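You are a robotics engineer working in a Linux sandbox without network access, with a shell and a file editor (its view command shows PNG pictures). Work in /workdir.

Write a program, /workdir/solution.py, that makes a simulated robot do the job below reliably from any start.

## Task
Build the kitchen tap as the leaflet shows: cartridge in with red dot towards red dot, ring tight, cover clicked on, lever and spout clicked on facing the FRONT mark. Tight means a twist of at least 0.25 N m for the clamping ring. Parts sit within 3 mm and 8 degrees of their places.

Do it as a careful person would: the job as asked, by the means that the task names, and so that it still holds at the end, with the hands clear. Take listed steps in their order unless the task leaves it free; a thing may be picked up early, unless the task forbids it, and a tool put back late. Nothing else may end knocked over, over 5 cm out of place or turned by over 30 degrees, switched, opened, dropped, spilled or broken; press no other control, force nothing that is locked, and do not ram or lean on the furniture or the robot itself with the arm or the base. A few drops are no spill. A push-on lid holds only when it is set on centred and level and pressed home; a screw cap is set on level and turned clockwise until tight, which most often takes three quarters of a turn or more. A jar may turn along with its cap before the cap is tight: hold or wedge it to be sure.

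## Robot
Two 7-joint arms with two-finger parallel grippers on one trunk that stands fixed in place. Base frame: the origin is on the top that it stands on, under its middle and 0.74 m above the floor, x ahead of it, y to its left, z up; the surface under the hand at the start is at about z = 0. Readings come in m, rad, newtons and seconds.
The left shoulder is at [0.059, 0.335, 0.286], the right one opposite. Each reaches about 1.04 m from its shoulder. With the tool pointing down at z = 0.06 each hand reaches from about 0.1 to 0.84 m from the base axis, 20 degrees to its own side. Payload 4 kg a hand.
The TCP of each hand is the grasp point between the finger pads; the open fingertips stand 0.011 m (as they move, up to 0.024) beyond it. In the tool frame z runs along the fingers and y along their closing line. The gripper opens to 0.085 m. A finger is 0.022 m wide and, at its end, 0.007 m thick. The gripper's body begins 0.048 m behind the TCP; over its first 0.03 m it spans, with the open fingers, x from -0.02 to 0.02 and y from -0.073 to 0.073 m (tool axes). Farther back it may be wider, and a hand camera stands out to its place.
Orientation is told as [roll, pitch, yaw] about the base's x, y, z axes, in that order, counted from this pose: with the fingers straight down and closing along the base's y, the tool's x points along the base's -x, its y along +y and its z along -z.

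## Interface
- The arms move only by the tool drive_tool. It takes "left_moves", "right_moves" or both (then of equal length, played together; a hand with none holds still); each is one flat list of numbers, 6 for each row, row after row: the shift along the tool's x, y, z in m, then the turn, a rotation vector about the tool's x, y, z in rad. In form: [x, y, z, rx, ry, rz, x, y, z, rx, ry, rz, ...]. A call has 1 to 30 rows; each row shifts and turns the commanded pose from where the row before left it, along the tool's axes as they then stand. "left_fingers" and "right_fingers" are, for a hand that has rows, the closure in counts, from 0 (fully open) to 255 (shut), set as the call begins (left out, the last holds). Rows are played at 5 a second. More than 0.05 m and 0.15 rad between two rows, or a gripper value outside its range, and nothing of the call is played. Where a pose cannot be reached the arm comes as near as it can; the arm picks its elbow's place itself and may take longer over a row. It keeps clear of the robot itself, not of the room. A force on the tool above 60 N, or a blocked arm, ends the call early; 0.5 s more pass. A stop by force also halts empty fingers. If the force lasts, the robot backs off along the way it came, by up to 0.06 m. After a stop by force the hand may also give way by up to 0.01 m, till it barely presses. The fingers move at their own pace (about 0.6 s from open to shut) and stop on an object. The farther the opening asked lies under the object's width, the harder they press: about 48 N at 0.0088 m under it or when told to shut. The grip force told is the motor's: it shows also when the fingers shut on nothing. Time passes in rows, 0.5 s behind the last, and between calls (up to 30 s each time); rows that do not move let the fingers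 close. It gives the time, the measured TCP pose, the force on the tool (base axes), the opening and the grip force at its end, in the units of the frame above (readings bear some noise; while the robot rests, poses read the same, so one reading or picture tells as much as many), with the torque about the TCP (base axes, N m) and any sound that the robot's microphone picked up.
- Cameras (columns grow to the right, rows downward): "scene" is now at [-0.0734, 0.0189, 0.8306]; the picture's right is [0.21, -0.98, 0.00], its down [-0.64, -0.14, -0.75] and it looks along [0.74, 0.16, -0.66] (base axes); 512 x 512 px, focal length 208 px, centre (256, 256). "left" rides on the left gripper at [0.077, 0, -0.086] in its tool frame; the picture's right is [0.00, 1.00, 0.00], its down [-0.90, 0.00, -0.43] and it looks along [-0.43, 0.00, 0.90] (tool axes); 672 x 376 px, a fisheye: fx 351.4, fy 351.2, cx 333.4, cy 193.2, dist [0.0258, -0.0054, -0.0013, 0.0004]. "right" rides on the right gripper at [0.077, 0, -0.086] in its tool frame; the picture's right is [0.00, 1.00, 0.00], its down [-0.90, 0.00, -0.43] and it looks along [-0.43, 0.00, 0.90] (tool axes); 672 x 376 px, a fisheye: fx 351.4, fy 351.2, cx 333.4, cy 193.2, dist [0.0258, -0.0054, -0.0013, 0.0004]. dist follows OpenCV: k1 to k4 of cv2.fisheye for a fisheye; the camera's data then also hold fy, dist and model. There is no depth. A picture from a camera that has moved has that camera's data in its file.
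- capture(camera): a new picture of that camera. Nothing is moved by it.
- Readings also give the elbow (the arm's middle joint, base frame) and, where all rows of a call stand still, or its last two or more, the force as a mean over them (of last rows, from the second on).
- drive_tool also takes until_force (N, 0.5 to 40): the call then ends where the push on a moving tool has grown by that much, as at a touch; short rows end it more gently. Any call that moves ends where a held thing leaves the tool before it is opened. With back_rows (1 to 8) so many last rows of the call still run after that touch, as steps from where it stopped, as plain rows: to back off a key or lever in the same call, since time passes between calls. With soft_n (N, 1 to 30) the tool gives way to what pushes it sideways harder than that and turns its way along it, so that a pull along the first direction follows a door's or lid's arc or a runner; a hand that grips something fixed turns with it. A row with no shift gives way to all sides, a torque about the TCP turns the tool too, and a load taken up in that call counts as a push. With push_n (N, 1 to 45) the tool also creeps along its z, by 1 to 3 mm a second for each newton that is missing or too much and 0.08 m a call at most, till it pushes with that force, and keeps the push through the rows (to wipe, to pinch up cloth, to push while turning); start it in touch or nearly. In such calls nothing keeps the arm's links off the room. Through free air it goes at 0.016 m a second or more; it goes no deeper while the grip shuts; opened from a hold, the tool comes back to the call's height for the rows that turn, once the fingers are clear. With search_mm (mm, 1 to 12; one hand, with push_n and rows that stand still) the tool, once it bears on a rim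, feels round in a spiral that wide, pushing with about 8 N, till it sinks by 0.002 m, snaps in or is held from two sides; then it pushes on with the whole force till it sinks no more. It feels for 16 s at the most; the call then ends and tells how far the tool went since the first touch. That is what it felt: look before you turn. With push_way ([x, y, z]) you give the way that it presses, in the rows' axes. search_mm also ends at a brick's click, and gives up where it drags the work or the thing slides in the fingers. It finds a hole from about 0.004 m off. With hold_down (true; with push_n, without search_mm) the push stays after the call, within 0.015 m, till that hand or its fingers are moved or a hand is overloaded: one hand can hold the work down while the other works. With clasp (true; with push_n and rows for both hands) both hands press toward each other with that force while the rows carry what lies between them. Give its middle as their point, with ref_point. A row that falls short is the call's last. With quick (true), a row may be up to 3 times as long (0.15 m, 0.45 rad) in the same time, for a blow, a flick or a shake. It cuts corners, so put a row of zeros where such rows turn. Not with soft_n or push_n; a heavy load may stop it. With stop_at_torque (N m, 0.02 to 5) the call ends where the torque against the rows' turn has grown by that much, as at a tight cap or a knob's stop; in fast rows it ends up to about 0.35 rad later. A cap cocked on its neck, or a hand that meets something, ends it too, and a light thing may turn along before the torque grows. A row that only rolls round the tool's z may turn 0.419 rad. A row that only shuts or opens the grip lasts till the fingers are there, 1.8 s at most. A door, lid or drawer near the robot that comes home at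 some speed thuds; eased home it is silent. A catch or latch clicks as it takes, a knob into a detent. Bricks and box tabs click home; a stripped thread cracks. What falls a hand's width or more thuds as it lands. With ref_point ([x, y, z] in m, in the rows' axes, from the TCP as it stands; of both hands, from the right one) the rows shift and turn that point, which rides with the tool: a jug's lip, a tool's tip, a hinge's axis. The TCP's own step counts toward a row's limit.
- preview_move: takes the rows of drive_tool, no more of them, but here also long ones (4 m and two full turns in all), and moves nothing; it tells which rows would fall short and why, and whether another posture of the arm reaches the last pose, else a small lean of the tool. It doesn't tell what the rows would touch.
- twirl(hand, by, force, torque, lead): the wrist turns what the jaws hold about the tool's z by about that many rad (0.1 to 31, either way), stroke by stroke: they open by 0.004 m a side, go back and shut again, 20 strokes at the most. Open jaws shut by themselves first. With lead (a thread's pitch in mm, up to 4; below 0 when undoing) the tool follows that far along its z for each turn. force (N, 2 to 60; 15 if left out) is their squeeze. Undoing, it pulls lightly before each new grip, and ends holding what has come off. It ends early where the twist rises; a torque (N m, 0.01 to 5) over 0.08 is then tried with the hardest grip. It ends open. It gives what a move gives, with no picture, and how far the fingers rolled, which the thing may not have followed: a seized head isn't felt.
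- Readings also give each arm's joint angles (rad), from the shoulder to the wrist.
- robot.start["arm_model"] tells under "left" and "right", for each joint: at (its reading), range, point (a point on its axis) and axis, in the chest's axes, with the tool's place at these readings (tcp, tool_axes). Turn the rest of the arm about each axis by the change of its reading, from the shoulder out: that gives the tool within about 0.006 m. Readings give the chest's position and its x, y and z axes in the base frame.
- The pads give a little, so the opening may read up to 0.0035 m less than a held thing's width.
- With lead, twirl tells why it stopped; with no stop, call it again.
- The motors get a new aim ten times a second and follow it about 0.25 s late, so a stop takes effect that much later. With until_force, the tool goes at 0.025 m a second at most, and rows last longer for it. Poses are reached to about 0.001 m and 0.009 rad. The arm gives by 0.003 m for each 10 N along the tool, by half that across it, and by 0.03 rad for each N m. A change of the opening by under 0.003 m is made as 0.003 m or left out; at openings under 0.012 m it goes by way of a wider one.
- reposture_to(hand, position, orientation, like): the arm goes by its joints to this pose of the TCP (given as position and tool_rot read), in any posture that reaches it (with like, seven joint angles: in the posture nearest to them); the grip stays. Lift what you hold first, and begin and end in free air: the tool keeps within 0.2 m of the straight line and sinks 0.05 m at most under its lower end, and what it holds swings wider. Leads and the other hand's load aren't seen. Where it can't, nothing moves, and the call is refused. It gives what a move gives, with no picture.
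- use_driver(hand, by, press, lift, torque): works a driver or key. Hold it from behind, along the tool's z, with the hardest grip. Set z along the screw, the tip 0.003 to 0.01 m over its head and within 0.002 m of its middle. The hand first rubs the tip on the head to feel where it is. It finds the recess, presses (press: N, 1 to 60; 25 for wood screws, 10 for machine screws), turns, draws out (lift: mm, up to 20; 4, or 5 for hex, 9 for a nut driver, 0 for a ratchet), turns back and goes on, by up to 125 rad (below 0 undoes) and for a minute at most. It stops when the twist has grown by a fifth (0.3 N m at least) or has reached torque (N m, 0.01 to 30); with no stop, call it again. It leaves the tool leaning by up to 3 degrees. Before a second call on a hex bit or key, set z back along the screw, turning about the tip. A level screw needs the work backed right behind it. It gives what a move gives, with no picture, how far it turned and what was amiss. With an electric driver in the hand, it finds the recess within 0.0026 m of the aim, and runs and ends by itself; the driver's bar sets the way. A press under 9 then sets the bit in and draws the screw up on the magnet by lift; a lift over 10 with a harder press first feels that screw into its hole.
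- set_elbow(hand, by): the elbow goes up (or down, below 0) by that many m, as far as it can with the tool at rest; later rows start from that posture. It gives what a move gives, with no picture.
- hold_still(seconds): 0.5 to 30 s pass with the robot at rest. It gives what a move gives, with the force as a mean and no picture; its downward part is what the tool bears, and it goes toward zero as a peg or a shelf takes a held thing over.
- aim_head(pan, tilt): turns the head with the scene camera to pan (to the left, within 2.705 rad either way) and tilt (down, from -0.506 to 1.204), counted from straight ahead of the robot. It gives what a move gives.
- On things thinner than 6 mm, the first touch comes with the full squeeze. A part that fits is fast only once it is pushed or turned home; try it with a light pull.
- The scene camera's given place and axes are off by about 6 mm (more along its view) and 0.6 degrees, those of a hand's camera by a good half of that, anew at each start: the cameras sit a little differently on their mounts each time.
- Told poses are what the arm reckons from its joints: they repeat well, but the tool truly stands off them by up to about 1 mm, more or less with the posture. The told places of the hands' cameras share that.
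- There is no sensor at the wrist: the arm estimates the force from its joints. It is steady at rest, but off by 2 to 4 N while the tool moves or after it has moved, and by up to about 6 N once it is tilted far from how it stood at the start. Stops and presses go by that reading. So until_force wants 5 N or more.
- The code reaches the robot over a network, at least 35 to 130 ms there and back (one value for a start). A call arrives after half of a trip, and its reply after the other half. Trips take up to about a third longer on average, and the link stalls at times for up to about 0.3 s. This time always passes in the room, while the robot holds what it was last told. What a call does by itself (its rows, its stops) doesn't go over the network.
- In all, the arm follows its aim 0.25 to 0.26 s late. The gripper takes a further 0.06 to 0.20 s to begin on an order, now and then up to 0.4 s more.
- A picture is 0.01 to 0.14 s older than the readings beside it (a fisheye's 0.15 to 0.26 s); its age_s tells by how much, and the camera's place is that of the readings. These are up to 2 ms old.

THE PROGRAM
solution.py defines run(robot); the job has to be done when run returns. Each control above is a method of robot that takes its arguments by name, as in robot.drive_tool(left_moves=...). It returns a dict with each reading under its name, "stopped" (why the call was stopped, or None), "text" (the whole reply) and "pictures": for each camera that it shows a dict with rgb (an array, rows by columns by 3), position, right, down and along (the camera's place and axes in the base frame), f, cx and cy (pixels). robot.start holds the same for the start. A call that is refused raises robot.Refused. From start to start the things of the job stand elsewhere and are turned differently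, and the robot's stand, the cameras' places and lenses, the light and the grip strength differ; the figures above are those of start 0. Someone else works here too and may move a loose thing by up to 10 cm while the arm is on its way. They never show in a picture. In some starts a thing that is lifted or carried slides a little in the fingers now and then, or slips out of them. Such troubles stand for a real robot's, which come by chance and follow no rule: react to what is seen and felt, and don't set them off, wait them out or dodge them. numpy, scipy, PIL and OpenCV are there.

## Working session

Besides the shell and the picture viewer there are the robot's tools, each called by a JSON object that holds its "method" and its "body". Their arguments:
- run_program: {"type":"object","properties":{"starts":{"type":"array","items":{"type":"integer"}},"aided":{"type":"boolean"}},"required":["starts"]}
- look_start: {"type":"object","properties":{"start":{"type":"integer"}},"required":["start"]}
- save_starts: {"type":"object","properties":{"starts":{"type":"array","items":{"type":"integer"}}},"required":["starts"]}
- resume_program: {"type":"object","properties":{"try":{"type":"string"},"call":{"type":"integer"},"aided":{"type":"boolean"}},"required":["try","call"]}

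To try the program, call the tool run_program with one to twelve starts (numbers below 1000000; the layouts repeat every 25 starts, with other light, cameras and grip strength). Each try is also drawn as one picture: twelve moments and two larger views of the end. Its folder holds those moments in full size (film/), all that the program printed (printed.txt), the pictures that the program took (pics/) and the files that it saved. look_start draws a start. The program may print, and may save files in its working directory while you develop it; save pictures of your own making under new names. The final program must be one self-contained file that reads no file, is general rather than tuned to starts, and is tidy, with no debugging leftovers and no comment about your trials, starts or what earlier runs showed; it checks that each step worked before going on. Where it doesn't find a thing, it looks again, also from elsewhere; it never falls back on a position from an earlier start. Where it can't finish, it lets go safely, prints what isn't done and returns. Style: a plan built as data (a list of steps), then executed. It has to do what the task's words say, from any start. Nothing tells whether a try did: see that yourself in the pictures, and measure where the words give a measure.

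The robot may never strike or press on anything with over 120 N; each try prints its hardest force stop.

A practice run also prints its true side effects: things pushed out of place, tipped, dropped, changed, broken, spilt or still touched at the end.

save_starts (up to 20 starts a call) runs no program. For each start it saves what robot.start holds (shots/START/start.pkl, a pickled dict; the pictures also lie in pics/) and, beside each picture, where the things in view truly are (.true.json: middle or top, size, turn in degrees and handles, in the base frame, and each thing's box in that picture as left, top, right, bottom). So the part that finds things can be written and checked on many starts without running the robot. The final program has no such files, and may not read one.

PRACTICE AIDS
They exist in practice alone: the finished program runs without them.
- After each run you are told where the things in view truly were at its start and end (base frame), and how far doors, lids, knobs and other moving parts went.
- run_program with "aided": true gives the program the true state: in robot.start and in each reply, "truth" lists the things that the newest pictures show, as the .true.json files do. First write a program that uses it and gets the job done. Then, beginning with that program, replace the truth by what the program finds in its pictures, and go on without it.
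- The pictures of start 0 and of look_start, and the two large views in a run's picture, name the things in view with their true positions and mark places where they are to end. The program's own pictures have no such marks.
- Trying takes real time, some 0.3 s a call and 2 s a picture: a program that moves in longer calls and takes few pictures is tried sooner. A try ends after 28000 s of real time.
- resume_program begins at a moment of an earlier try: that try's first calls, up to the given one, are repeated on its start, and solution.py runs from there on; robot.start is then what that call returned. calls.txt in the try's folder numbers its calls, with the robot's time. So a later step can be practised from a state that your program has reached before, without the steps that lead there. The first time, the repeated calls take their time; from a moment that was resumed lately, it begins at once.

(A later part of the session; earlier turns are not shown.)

View /workdir/tmp/a.png

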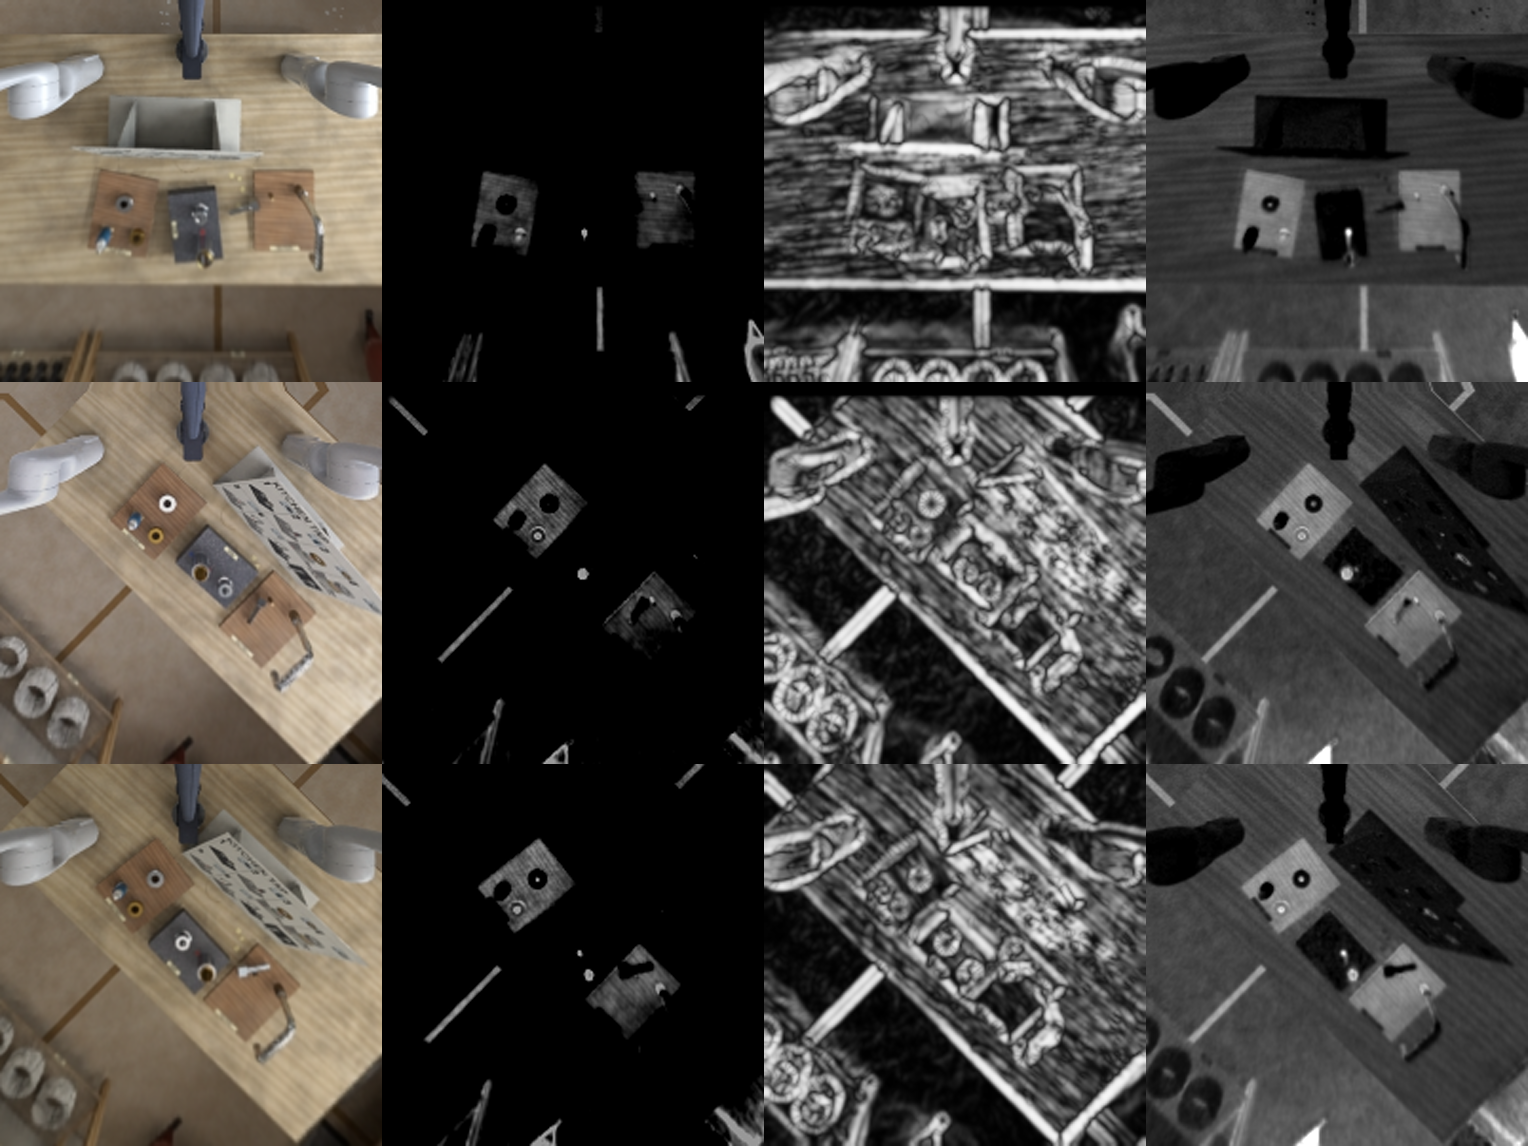

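```bash
cd /workdir; ls dev dev/src; cat dev/build.sh; cat dev/src/10_geometry.py
```

```text
dev:
ba.py
base.py
build.sh
cam.py
collect1.py
dims.py
e1.py
e2.py
e3.py
e4.py
e5.py
e6.py
e7.py
e8.py
e9.py
kin.py
lib.py
meas.py
model16.py
mont.py
src

dev/src:
10_geometry.py
20_things.py
30_vision.py
40_motion.py
#!/bin/bash
# build.sh [extra dev files...] -> /workdir/solution.py
cd /workdir/dev; cat src/*.py "$@" > /workdir/solution.py; python -c "import ast;ast.parse(open('/workdir/solution.py').read())"
"""Builds the kitchen tap: cartridge, clamping ring, cover, lever and spout.

Every thing is described by a few solids. The same description serves to find the thing in
pictures, to keep the arms clear of it and to plan how to hold it. PLAN lists the steps.
Lengths are in metres, angles in radians; a pose is a 4 x 4 matrix.
"""
import itertools
from dataclasses import dataclass, field
from typing import Callable

import cv2
import numpy as np
from scipy.optimize import least_squares
from scipy.spatial.transform import Rotation

MM = 0.001
DEG = np.pi / 180
X, Y, Z = np.eye(3)


class Setback(Exception):
    """Something did not go as intended; the step may be tried again."""


# ---------------------------------------------------------------------------- poses

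def unit(vectors):
    return vectors / (np.linalg.norm(vectors, axis=-1, keepdims=True) + 1e-12)


def shift(*offset):
    pose = np.eye(4)
    pose[:3, 3] = np.hstack(offset)
    return pose


def turn(axis, angle=1.0):
    pose = np.eye(4)
    pose[:3, :3] = cv2.Rodrigues(np.asarray(axis, float) * angle)[0]
    return pose


def frame(position, axes):
    pose = shift(position)
    pose[:3, :3] = axes[:3, :3]
    return pose


def inverse(pose):
    return frame(-pose[:3, 3] @ pose[:3, :3], pose.T)


def carry(pose, points):
    return np.asarray(points) @ pose[:3, :3].T + pose[:3, 3]


def twist(pose):
    """The shift and the rotation vector of a pose, as six numbers."""
    return np.r_[pose[:3, 3], Rotation.from_matrix(pose[:3, :3]).as_rotvec()]


def untwist(numbers):
    return shift(numbers[:3]) @ turn(numbers[3:])


def apart(first, second):
    """Distance and angle between two poses."""
    step = twist(inverse(first) @ second)
    return np.linalg.norm(step[:3]), np.linalg.norm(step[3:])


def tilt(pose):
    return np.arccos(np.clip(pose[2, 2], -1, 1))


def heading(pose):
    return np.arctan2(pose[1, 0] - pose[0, 1], pose[0, 0] + pose[1, 1])


def swing(source, target):
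    """The least turn that takes one direction into another."""
    axis = np.cross(source, target)
    return turn(unit(axis), np.arctan2(np.linalg.norm(axis), np.dot(source, target)))


def around(count):
    return np.arange(count) * 2 * np.pi / count


def spread(low, high, step):
    """Evenly spaced values between two ends, about a step apart."""
    count = max(1, int(round((high - low) / step)))
    return low + (np.arange(count) + 0.5) * (high - low) / count


def grid(*values):
    return np.stack(np.meshgrid(*values, indexing="ij"), -1).reshape(-1, len(values))


# ---------------------------------------------------------------------------- solids
# A solid tells its distance from points and whether it hides points from an eye. It also gives
# points on its skin, and its creases and silhouette as lines: a point and a direction per row.

GRAZE = 0.15 * MM
CREASE_STEP = 0.25 * MM
NO_LINES = np.empty((0, 6))


def span_between(low, high, start, way):
    """The part of a ray, as multiples of way, that lies between two bounds."""
    way = np.where(np.abs(way) < 1e-9, 1e-9, way)
    first, second = (low - start) / way, (high - start) / way
    return np.minimum(first, second), np.maximum(first, second)


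class Box:
    def __init__(self, x, y, z, colour=None):
        self.low, self.high = np.array([x, y, z], float).T * MM
        self.colour = colour

    def distance(self, points):
        beyond = np.maximum(self.low - points, points - self.high)
        return np.linalg.norm(np.maximum(beyond, 0), axis=-1) + np.minimum(beyond.max(-1), 0)

    def hides(self, points, eye):
        enter, leave = span_between(self.low + GRAZE, self.high - GRAZE, points, eye - points)
        solid = (self.high - self.low).min() > 2 * GRAZE
        return solid & (np.maximum(enter.max(-1), 0) < np.minimum(leave.min(-1), 1))

    def sides(self, free, step):
        return grid(*[spread(low, high, step) if axis in free else (low, high)
                      for axis, (low, high) in enumerate(zip(self.low, self.high))])

    def skin(self, step):
        return np.vstack([self.sides(free, step) for free in ((0, 1), (0, 2), (1, 2))])

    def creases(self):
        lines = []
        for axis, way in enumerate(np.eye(3)):
            points = self.sides([axis], CREASE_STEP)
            points = points[np.lexsort(np.delete(points, axis, 1).T)]
            lines.append(np.c_[points, np.tile(way, (len(points), 1))])
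        return np.vstack(lines)

    def silhouette(self, eye, step):
        return NO_LINES


class Tube:
    """An upright cylinder, hollow if it has a bore."""

    def __init__(self, radius, z, colour=None, bore=0, at=(0, 0)):
        self.radius, self.bore, self.colour = radius * MM, bore * MM, colour
        self.low, self.high = np.array(z, float) * MM
        self.at = np.array(at, float) * MM
        self.walls = [self.radius, self.bore] if bore else [self.radius]

    def distance(self, points):
        out = np.linalg.norm(points[..., :2] - self.at, axis=-1)
        across = np.maximum(out - self.radius, self.bore - out if self.bore else -1)
        along = np.maximum(self.low - points[..., 2], points[..., 2] - self.high)
        return (np.hypot(np.maximum(across, 0), np.maximum(along, 0))
                + np.minimum(np.maximum(across, along), 0))

    def hides(self, points, eye):
        way = eye - points
        enter, leave = span_between(self.low + GRAZE, self.high - GRAZE, points[:, 2], way[:, 2])
        start, flat = points[:, :2] - self.at, way[:, :2]
        speed = (flat ** 2).sum(1) + 1e-15
        nearest = -(start * flat).sum(1) / speed
        miss = ((start + nearest[:, None] * flat) ** 2).sum(1)
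        half = np.sqrt(np.maximum((self.radius - GRAZE) ** 2 - miss, 0) / speed)
        enter = np.maximum(np.maximum(enter, nearest - half), 0)
        leave = np.minimum(np.minimum(leave, nearest + half), 1)
        widest = miss + speed * np.maximum((enter - nearest) ** 2, (leave - nearest) ** 2)
        solid = self.high - self.low > 2 * GRAZE
        return solid & (enter < leave) & (widest > (self.bore + GRAZE) ** 2)

    def rings(self, radius, heights, step):
        height, angle = grid(heights, around(max(6, int(2 * np.pi * radius / step)))).T
        cos, sin = np.cos(angle), np.sin(angle)
        return np.c_[self.at + radius * np.c_[cos, sin], height, -sin, cos, 0 * cos]

    def skin(self, step):
        walls = [self.rings(radius, spread(self.low, self.high, step), step)
                 for radius in self.walls]
        ends = [self.rings(radius, (self.low, self.high), step)
                for radius in spread(self.bore, self.radius, step)]
        return np.vstack(walls + ends)[:, :3]

    def creases(self):
        return np.vstack([self.rings(radius, (self.low, self.high), CREASE_STEP)
                          for radius in self.walls])

    def silhouette(self, eye, step):
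        towards = eye[:2] - self.at
        if np.linalg.norm(towards) < 1.2 * self.radius or self.high - self.low < step:
            return NO_LINES
        aside = np.arccos(self.radius / np.linalg.norm(towards)) * np.array([-1, 1])
        angle, height = grid(np.arctan2(towards[1], towards[0]) + aside,
                             spread(self.low, self.high, step)).T
        return np.c_[self.at + self.radius * np.c_[np.cos(angle), np.sin(angle)], height,
                     np.tile(Z, (len(height), 1))]


class Pipe:
    """A round bar along a path of straight pieces."""

    def __init__(self, radius, path, colour=None):
        self.radius, self.path, self.colour = radius * MM, np.array(path, float) * MM, colour

    def core(self, step):
        pieces = np.diff(self.path, axis=0)
        ends = np.r_[0, np.cumsum(np.linalg.norm(pieces, axis=1))]
        marks = spread(0, ends[-1], step)
        piece = np.searchsorted(ends, marks) - 1
        ways = unit(pieces)[piece]
        return self.path[piece] + ways * (marks - ends[piece])[:, None], ways

    def distance(self, points):
        offset, pieces = points[..., None, :] - self.path[:-1], np.diff(self.path, axis=0)
        part = np.clip((offset * pieces).sum(-1) / (pieces ** 2).sum(-1), 0, 1)
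        return np.linalg.norm(offset - part[..., None] * pieces, axis=-1).min(-1) - self.radius

    def hides(self, points, eye):
        core = self.core(self.radius / 2)[0][1:-1] - eye
        ways, length = unit(points - eye), np.linalg.norm(points - eye, axis=1)
        along = ways @ core.T
        nearest = np.clip(along, 0, length[:, None])
        miss = (core ** 2).sum(1) - 2 * along * nearest + nearest ** 2
        return miss.min(1) < (0.95 * self.radius) ** 2

    def skin(self, step):
        core, ways = self.core(step)
        first = unit(np.cross(ways, (1, 0.01, 0.02)))
        second = np.cross(ways, first)
        return np.vstack([core + self.radius * (first * np.cos(angle) + second * np.sin(angle))
                          for angle in around(max(6, int(2 * np.pi * self.radius / step)))])

    def creases(self):
        return NO_LINES

    def silhouette(self, eye, step):
        core, ways = self.core(step)
        towards = eye - core
        towards -= ways * (towards * ways).sum(1, keepdims=True)
        lean = np.minimum(self.radius / (np.linalg.norm(towards, axis=1, keepdims=True) + 1e-9), 1)
        aside = np.cross(ways, unit(towards)) * np.sqrt(1 - lean ** 2)
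        lines = [np.c_[core + self.radius * (unit(towards) * lean + side * aside), ways]
                 for side in (-1, 1)]
        return np.vstack(lines)[np.tile(lean[:, 0] < 0.8, 2)]


class Body:
    """Solids that hold together, at a pose. A body can be a solid of another body."""

    def __init__(self, *solids, pose=np.eye(4), known=None):
        self.solids, self.pose, self.back = solids, pose, inverse(pose)
        self.known = {} if known is None else known

    def at(self, pose):
        return Body(*self.solids, pose=pose, known=self.known)

    def recall(self, key, work):
            self.known[key] = work()

    def lines(self, local):
        return np.c_[carry(self.pose, local[:, :3]), local[:, 3:] @ self.pose[:3, :3].T]

    def distance(self, points):
        points = carry(self.back, points)
        return np.min([solid.distance(points) for solid in self.solids], axis=0)

    def hides(self, points, eye):
        points, eye = carry(self.back, points), carry(self.back, eye)
        return np.any([solid.hides(points, eye) for solid in self.solids], axis=0)

    def skin(self, step):
        return carry(self.pose, self.recall(
            step, lambda: np.vstack([solid.skin(step) for solid in self.solids])))

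    def creases(self, every=1):
        return self.lines(self.recall("creases", self.true_creases)[::every])

    def true_creases(self):
        """The solids' creases, without those where two solids join flush."""
        lines = np.vstack([solid.creases() for solid in self.solids])
        first = unit(np.cross(lines[:, 3:], np.where(np.abs(lines[:, 5:]) > 0.9, X, Z)))
        second = np.cross(lines[:, 3:], first)
        local = self.at(np.eye(4))
        filled = sum(local.distance(lines[:, :3] + GRAZE / 3 * (a * first + b * second)) < 0
                     for a, b in itertools.product((-1, 1), repeat=2))
        return lines[filled % 2 == 1]

    def silhouette(self, eye, step):
        eye = carry(self.back, eye)
        return self.lines(np.vstack([solid.silhouette(eye, step) for solid in self.solids]))

    def outline(self, eye, step):
        return np.vstack([self.creases(max(1, round(step / CREASE_STEP))),
                          self.silhouette(eye, step)])

    def patches(self, step):
        """Pairs of a colour's name and the points on the skin that bear it."""
        own = [patch for solid in self.solids for patch in (
            solid.patches(step) if isinstance(solid, Body) else [(solid.colour, solid.skin(step))])]
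        return [(colour, carry(self.pose, points)) for colour, points in own if colour]

    def nearness(self, points, within):
        """Like distance, but saves the work for points farther off than asked."""
        def bounds():
            skin = self.at(np.eye(4)).skin(0.01) / MM
            return Box(*zip(skin.min(0) - 2, skin.max(0) + 2))
        distance = self.recall("bounds", bounds).distance(carry(self.back, points))
        near = distance < within
        if near.any():
            distance[near] = self.distance(points[near])
        return distance
```

```bash
cd /workdir; cat dev/src/20_things.py; cat dev/src/30_vision.py
```

```text
# ---------------------------------------------------------------------------- the things
# Sizes of solids are in millimetres. On the slab, x runs from the socket to the tap's body and
# -y points to the FRONT mark. A part's origin is the middle of its foot, with z up when fitted.

SLAB_TOP, BOARD_TOP = 36 * MM, 9 * MM
STONE_TINT = np.array([1.0, 0.98, 1.02])
BODY_AT, SOCKET_AT = (52, 20), (-48, 20)

SLAB = Body(
    Box((-104.8, 104.8), (-74.8, 74.8), (0, 34.7), "dark"),
    Box((-25.1, 25.1), (-70.1, -57.9), (35.8, 36), "label"),
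    Tube(5.9, (35.8, 36), "red", at=(16, 20)),
    Tube(5.9, (35.8, 36), "blue", at=(88, 20)),
    Tube(25.9, (34, 85.2), at=BODY_AT, bore=18.2),
    Tube(19.7, (85, 93.5), "brass", at=BODY_AT, bore=18.2),
    Tube(23, (34, 39.8), at=SOCKET_AT),
    Tube(19.85, (41.9, 65.6), at=SOCKET_AT, bore=11.3))

BOARD = Body(
    Box((-95, 95), (-125, 125), (0, 8.5), "teak"),
    Box((-45, 45), (-121.5, -110), (8.8, 9), "label"))
RAILS = Body(Box((-62, -22), (-54, -42), (9, 18)), Box((-62, -22), (-73, -67), (9, 18)))
PEGS = Body(Box((-50, -40), (50, 60), (9, 35)), Tube(15, (9, 35), at=(45, 70), bore=11))

LEAFLET = Body(
    Box((-210, 210), (-96, 96), (0, 3), "grey"),
    Body(Box((-210, 210), (0, 297), (-2, 0), "grey"),
         pose=shift(0, -0.095, 0.003) @ turn(X, 62 * DEG)))

CARTRIDGE = Body(
    Tube(17.5, (1, 41.7), "blue"),
    Tube(11.9, (41, 53.7), "grey"),
    Box((-4.8, 4.8), (-4.8, 4.8), (53, 71.3), "grey"),
    Tube(2.15, (53.8, 53.9), "red", at=(-8.35, 0)),
    Tube(2.15, (53.8, 53.9), "blue", at=(8.35, 0)),
    Tube(2, (-5, 2), at=(-9, -8)),
    Tube(2, (-5, 2), at=(9, -8)))

RING = Body(Tube(22.85, (0, 13.7), "brass", bore=20), Tube(21, (13.3, 13.7), "brass", bore=12.5))
COVER = Body(Tube(25.85, (0, 17.7), "grey", bore=23.5), Tube(24, (17.3, 17.7), "grey", bore=12.6))

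LEVER = Body(
    Box((-13.1, 13.1), (-13.1, 13.1), (0, 23.1), "grey"),
    Box((-6.2, 6.2), (-90, -12), (16.7, 22.7), "grey"),
    Box((-5.3, 5.3), (-5.3, 5.3), (-0.2, -0.1)))

QUARTER = np.linspace(0, np.pi / 2, 6)
SPOUT = Body(
    Tube(10, (0, 26), "brass"),
    Tube(14.9, (25.2, 33.7)),
    Pipe(10.4, [(0, 0, 33.7)]
         + [(0, -23.5 + 23.5 * np.cos(a), 109.5 + 23.5 * np.sin(a)) for a in QUARTER]
         + [(0, -110.5 - 15 * np.sin(a), 118 + 15 * np.cos(a)) for a in QUARTER]
         + [(0, -125.5, 108.5)], "grey"),
    Tube(11.1, (98.5, 108.5), at=(0, -125.5)))


def finger_reach(gap):
    """How far the fingertips stand beyond the TCP at an opening."""
    return np.sqrt(0.05715 ** 2 - (gap / 2 - 0.0052) ** 2) - 0.0323


def gripper(gap):
    """The hand in the tool's frame."""
    tip, half = finger_reach(gap) / MM, gap / 2 / MM
    fingers = [Box(x, sorted(side * np.array(y)), z) for side in (-1, 1) for x, y, z in (
        ((-11, 11), (half, half + 8), (tip - 37.5, tip)),
        ((-13, 13), (half + 1, half + 14), (tip - 44, tip - 19)),
        ((-20, 20), (half * 0.7, half + 27), (-60, tip - 40)),
        ((-20, 20), (0, 63 + half * 0.28), (-90, -52)))]
    return Body(*fingers, Box((-20, 20), (-40, 40), (-100, -48)))


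WRIST = Body(
    Tube(38, (-150, -85)),
    Tube(47, (-330, -150)),
    Box((20, 101), (-18, 18), (-135, -81)),
    Box((30, 84), (-50, 50), (-175, -130)))


# ---------------------------------------------------------------------------- pictures

def ramp(values, low, high):
    return np.clip((values - low) / (high - low), 0, 1)


def likeness(colour, rgb):
    """How much white-balanced pixels look like a named colour, from 0 to 1."""
    red, green, blue = np.moveaxis(np.log(rgb + 6), -1, 0)
    warm, ruddy = red - blue, red - green
    if colour == "blue":
        return ramp(-warm, 0.25, 0.6)
    if colour == "red":
        return ramp(ruddy, 0.4, 0.75) * ramp(green - blue, 0.45, 0.25)
    if colour == "brass":
        return ramp(green - blue, 0.5, 0.8)
    if colour == "teak":
        return ramp(ruddy, 0.18, 0.3) * ramp(ruddy, 0.75, 0.55)
    if colour == "label":
        return ramp(green, 4.5, 4.9) * ramp(ruddy, 0.25, 0.15)
    neutral = ramp(np.hypot(warm, ruddy), 0.42, 0.2)
    return neutral * ramp(green, 5.1, 4.8) if colour == "dark" else neutral


@dataclass
class Camera:
    """What has been learnt about a camera: its true seat on the mount and its colour cast."""
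    mount: np.ndarray = field(default_factory=lambda: np.eye(4))
    balance: np.ndarray = field(default_factory=lambda: np.ones(3, np.float32))
    calibrated: bool = False


class View:
    """One picture, with the camera's place and the robot's parts that block its sight."""

    def __init__(self, picture, camera, blinds):
        self.picture, self.camera, self.blinds = picture, camera, blinds
        left, _, right = np.linalg.svd(np.array([picture[k] for k in ("right", "down", "along")]).T)
        self.told = frame(picture["position"], left @ right)
        self.focal = np.array([picture["f"], picture.get("fy", picture["f"])])
        self.middle = np.array([picture["cx"], picture["cy"]])
        self.lens = picture.get("dist")
        self.image = cv2.GaussianBlur(np.asarray(picture["rgb"], np.float32), (0, 0), 0.6)
        self.size = np.array(self.image.shape[1::-1])
        self.layers = {}

    @property
    def pose(self):
        return self.told @ self.camera.mount

    @property
    def eye(self):
        return self.pose[:3, 3]

    def bulge(self, angle):
        return np.polyval([*self.lens[::-1], 1], angle ** 2)

    def project(self, points):
        local = carry(inverse(self.pose), points)
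        if self.lens is None:
            scale = 1 / np.maximum(local[..., 2], 1e-6)
        else:
            out = np.hypot(local[..., 0], local[..., 1]) + 1e-12
            angle = np.arctan2(out, local[..., 2])
            scale = angle * self.bulge(angle) / out
        return local[..., :2] * scale[..., None] * self.focal + self.middle

    def on_level(self, pixels, height):
        """Where the rays of fisheye pixels meet a level plane."""
        flat = (pixels - self.middle) / self.focal
        angle = out = np.linalg.norm(flat, axis=-1, keepdims=True)
        for _ in range(4):
            angle = out / self.bulge(angle)
        rays = np.c_[unit(flat) * np.sin(angle), np.cos(angle)] @ self.pose[:3, :3].T
        return self.eye + rays * (height - self.eye[2]) / rays[:, 2:]

    def sample(self, pixels):
        maps = pixels.reshape(len(pixels), -1, 2).astype(np.float32)
        rgb = cv2.remap(self.image, maps, None, cv2.INTER_LINEAR, borderMode=cv2.BORDER_REPLICATE)
        return rgb.reshape(*pixels.shape[:-1], 3) * self.camera.balance

    def frames(self, pixels):
        return ((pixels > 4) & (pixels < self.size - 5)).all(-1)

    def sees(self, points, bodies=()):
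        seen = self.frames(self.project(points))
        for body in (*bodies, *self.blinds):
            seen[seen] = ~body.hides(points[seen], self.eye)
        return seen

    def pixel_size(self, point):
        return np.linalg.norm(point - self.eye) / self.focal[0]

    def trace(self, lines, reach):
        """Finds the picture's edge beside each outline point.

        Gives the pixels' direction across the outline, how far off the edge lies, and how
        clear it is from 0 to 1.
        """
        pixels = self.project(lines[:, :3])
        along = unit(self.project(lines[:, :3] + 1e-4 * lines[:, 3:]) - pixels)
        across = along[:, ::-1] * (1, -1)
        steps = np.arange(-reach - 1, reach + 1.1, 0.5)
        strip = self.sample(pixels[:, None, None] + across[:, None, None] * steps[:, None, None]
                            + along[:, None, None] * np.array([[-1.5], [0], [1.5]]))
        profile = strip.mean(2)
        slope = np.linalg.norm(profile[:, 2:] - profile[:, :-2], axis=-1)
        askew = np.linalg.norm(strip[:, 2:-2, 2] - strip[:, 2:-2, 0], axis=-1) / 3
        before, here, after = slope[:, :-2], slope[:, 1:-1], slope[:, 2:]
        clear = (here >= before) * (here > after) * here ** 2 / (here ** 2 + 4 * askew ** 2 + 16)
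        merit = clear * here ** 0.3 * np.exp(-(steps[2:-2] / reach) ** 2)
        best = np.arange(len(lines)), merit.argmax(1)
        finer = (after - before)[best] / np.maximum((2 * here - before - after)[best], 1e-3) / 4
        return across, steps[2:-2][best[1]] + np.clip(finer, -0.25, 0.25), clear[best]


def level_grid(centre, count, cell, height):
    steps = np.arange(-count, count + 1) * cell
    return grid(centre[0] + steps, centre[1] + steps, [height]).reshape(len(steps), -1, 3)


def visible_outline(body, view, others, spacing=3):
    lines = body.outline(view.eye, spacing * view.pixel_size(body.pose[:3, 3]))
    return lines[view.sees(lines[:, :3], (body, *others))]


def fit(shape, pose, views, give, others=(), pivot=None, reaches=(7, 5, 3, 2, 1.5)):
    """Moves a shape from a pose until its outline lies on the pictures' edges.

    give says how readily it shifts along and turns about the axes of the pivot's frame.
    """
    pivot = shift(pose[:3, 3]) if pivot is None else pivot
    moved = np.zeros(6)
    placed = pose
    for reach in reaches:
        slopes, offsets, weights = [], [], []
        for view in views:
            lines = visible_outline(shape.at(placed), view, others)
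            if len(lines) < 5:
                continue
            across, offset, clear = view.trace(lines, reach)
            pixels = view.project(lines[:, :3] + 1e-5 * np.vstack([0 * X, pivot[:3, :3].T])[:, None])
            pull = ((pixels[1:] - pixels[0]) * across).sum(-1).T / 1e-5
            lever = carry(inverse(pivot), lines[:, :3]) - moved[:3]
            slopes.append(np.c_[pull, np.cross(lever, pull)] * give)
            offsets.append(offset)
            weights.append(clear)
        if not slopes:
            break
        slope, offset, weight = np.vstack(slopes), np.hstack(offsets), np.hstack(weights)
        step = np.zeros(6)
        for scale in (1.0, 0.5, 0.35, 0.3, 0.3):
            trusted = slope.T * weight / (1 + ((offset - slope @ step) / (scale * reach)) ** 2) / reach
            step = np.linalg.solve(trusted @ slope + np.eye(6), trusted @ offset - moved / give)
        moved = twist(shift(step[:3] * give[:3]) @ frame(moved[:3], turn(step[3:] * give[3:])
                                                         @ turn(moved[3:])))
        placed = pivot @ untwist(moved) @ inverse(pivot) @ pose
    return placed


def support(body, views, others=()):
    """How well edges and colours in the pictures bear a body out, from 0 to 1."""
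    edges, shades = [np.zeros(15)], {}
    for view in views:
        lines = visible_outline(body, view, others)
        if len(lines):
            _, offset, clear = view.trace(lines, 2)
            edges.append(clear * np.exp(-(offset / 1.1) ** 2))
        for colour, points in body.patches(6 * view.pixel_size(body.pose[:3, 3])):
            points = points[view.sees(points, (body, *others))]
            if len(points):
                shades.setdefault(colour, []).append(
                    likeness(colour, view.sample(view.project(points))))
    shade = np.mean([np.hstack(values).mean() for values in shades.values()]) if shades else 1
    return np.hstack(edges).mean(), shade


class Field:
    """Level slices through pictures of a square of the table, to sweep shapes across."""

    DIRECTIONS = 8
    SLICE = 4 * MM

    def __init__(self, views, centre, half, cell):
        self.views, self.centre, self.cell = views, centre, cell
        self.count = int(half / cell)
        self.slices, self.charts = {}, {}

    def slice(self, level):
        """For each view: its colours on a level, their gradients' moments and where it sees."""
        if level not in self.slices:
            points = level_grid(self.centre, self.count, self.cell, level * self.SLICE)
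            self.slices[level] = []
            for view in self.views:
                rgb = view.sample(view.project(points))
                dx, dy = np.gradient(cv2.GaussianBlur(rgb, (0, 0), 0.6), axis=(0, 1))
                moments = cv2.GaussianBlur(np.dstack([(dx * dx).sum(-1), 2 * (dx * dy).sum(-1),
                                                      (dy * dy).sum(-1)]), (0, 0), 0.9)
                coarse = points[::4, ::4]
                seen = view.sees(coarse.reshape(-1, 3)).reshape(coarse.shape[:2])
                seen = cv2.erode(cv2.resize(seen.astype(np.float32), rgb.shape[:2]), None)
                self.slices[level].append((rgb, moments, seen))
        return self.slices[level]

    def chart(self, level, feature):
        """How strongly a colour, or an edge of a numbered direction, shows on a level."""
        def respond(rgb, moments):
            if isinstance(feature, str):
                return 0.6 * likeness(feature, rgb)
            cos, sin = np.cos(feature * np.pi / self.DIRECTIONS), np.sin(feature * np.pi / self.DIRECTIONS)
            across = np.maximum(moments @ np.float32([sin * sin, -cos * sin, cos * cos]), 0)
            along = np.maximum(moments @ np.float32([cos * cos, cos * sin, sin * sin]), 0)
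            return cv2.GaussianBlur(across / (across + 5 * along + 60), (0, 0), 0.6)

        if (level, feature) not in self.charts:
            shown = sum(respond(rgb, moments) * seen for rgb, moments, seen in self.slice(level))
            seen = sum(seen for _, _, seen in self.slice(level))
            self.charts[level, feature] = np.float32(shown / (seen + 0.5))
        return self.charts[level, feature]

    def score(self, points, features):
        """The mean response at the points, for every shift of them across the field."""
        size = 2 * self.count + 1
        total = np.zeros((size, size), np.float32)
        cells = np.rint(points / (self.cell, self.cell, self.SLICE)).astype(int).tolist()
        for (i, j, level), feature in zip(cells, features):
            total[max(0, -i):size - max(0, i), max(0, -j):size - max(0, j)] += self.chart(
                level, feature)[max(0, i):size - max(0, -i), max(0, j):size - max(0, -j)]
        return total / len(points)

    def sweep(self, shape, rest, floors, symmetry=1, keep=3):
        """The likeliest poses of a shape that lies in one way on one of the floors."""
        skin = shape.at(rest).skin(0.004)
        middle = (skin.min(0) + skin.max(0)) / 2
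        body = shape.at(shift(-middle[:2], -skin[:, 2].min()) @ rest)
        radius = np.linalg.norm(skin[:, :2] - middle[:2], axis=1).max()
        sky = np.array([0.3, 0.2, 10])
        lines = body.outline(sky, self.cell)
        lines = lines[~body.hides(lines[:, :3], sky) & (np.abs(lines[:, 5]) < 0.5)]
        lines = lines[::len(lines) // 70 + 1]
        patches = [(colour, points[~body.hides(points, sky)]) for colour, points in body.patches(self.cell)]
        shades = [(colour, point) for colour, points in patches for point in points]
        shades = shades[::len(shades) // 35 + 1]
        points = np.vstack([lines[:, :3]] + [point for _, point in shades])
        peaks = []
        yaws = spread(0, 2 * np.pi / symmetry, 2.2 * self.cell / radius)
        for floor, yaw in itertools.product(floors, yaws):
            bins = np.rint((np.arctan2(lines[:, 4], lines[:, 3]) + yaw) / np.pi * self.DIRECTIONS)
            features = (bins.astype(int) % self.DIRECTIONS).tolist() + [colour for colour, _ in shades]
            total = self.score(carry(shift(0, 0, floor) @ turn(Z, yaw), points), features)
            for _ in range(keep):
                _, best, _, (j, i) = cv2.minMaxLoc(total)
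                cv2.circle(total, (j, i), int(radius / 2 / self.cell), 0, -1)
                place = self.centre[:2] + (np.array([i, j]) - self.count) * self.cell
                peaks.append((best, shift(place, floor) @ turn(Z, yaw)))
        found = []
        for best, pose in sorted(peaks, key=lambda peak: -peak[0]):
            if all(distance > radius / 2 or (angle > 1 and symmetry == 1)
                   for distance, angle in (apart(pose, other) for _, other in found)):
                found.append((best, pose))
            if len(found) == keep:
                break
        return [(best, pose @ body.pose) for best, pose in found]


def calibrate(views, slab):
    """Finds a hand camera's true seat from the slab's speckles, and its colour cast from the stone.

    Tells whether the pictures agreed.
    """
    camera, sift = views[0].camera, cv2.SIFT_create(contrastThreshold=0.02)
    cell, count = 0.5 * MM, 260
    points = level_grid(slab.pose[:3, 3], count, cell, SLAB_TOP)
    on_top = (np.abs(carry(slab.back, points)[..., :2]) < (0.098, 0.068)).all(-1)
    marks, stone = [], []
    for view in views:
        rgb = view.sample(view.project(points)) / camera.balance
        keys, looks = sift.detectAndCompute(np.uint8(rgb.mean(-1)), np.uint8(on_top))
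        if len(keys) < 20:
            continue
        cells = np.array([key.pt[::-1] for key in keys]) - 0.25
        places = points[0, 0] + np.c_[cells * cell, np.zeros(len(cells))]
        seen = view.sees(places + 2 * MM * Z, [slab])
        if seen.sum() >= 20:
            marks.append((view, places[seen], looks[seen]))
            stone.append(np.median(rgb[on_top], axis=0))
    pairs = []
    for (one, here, one_looks), (other, there, other_looks) in itertools.combinations(marks, 2):
        matches = [(best.queryIdx, best.trainIdx)
                   for best, second in cv2.BFMatcher().knnMatch(one_looks, other_looks, k=2)
                   if best.distance < 0.75 * second.distance
                   and np.linalg.norm(here[best.queryIdx] - there[best.trainIdx]) < 0.015]
        if len(matches) >= 8:
            first, second = np.transpose(matches)
            pairs.append((one, one.project(here[first]), other, other.project(there[second])))
    if len(pairs) < len(views):
        return False
    doubt = np.r_[[4 * MM] * 3, [0.5 * DEG] * 3, MM]

    def misfit(errors):
        camera.mount = untwist(errors[:6] * doubt[:6])
        height = SLAB_TOP + errors[6] * doubt[6]
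        gaps = [(one.on_level(here, height) - other.on_level(there, height))[:, :2].ravel()
                / np.sqrt(len(here) / 20 + 1) for one, here, other, there in pairs]
        return np.r_[np.hstack(gaps) / (0.5 * MM), errors / 2]

    errors = least_squares(misfit, np.zeros(7), loss="soft_l1").x
    errors = least_squares(misfit, errors, loss="cauchy").x
    camera.calibrated = np.median(np.abs(misfit(errors))) < 0.5
    grey = np.median(stone, axis=0)
    camera.balance = np.float32(grey.mean() / grey * STONE_TINT)
    return camera.calibrated
```

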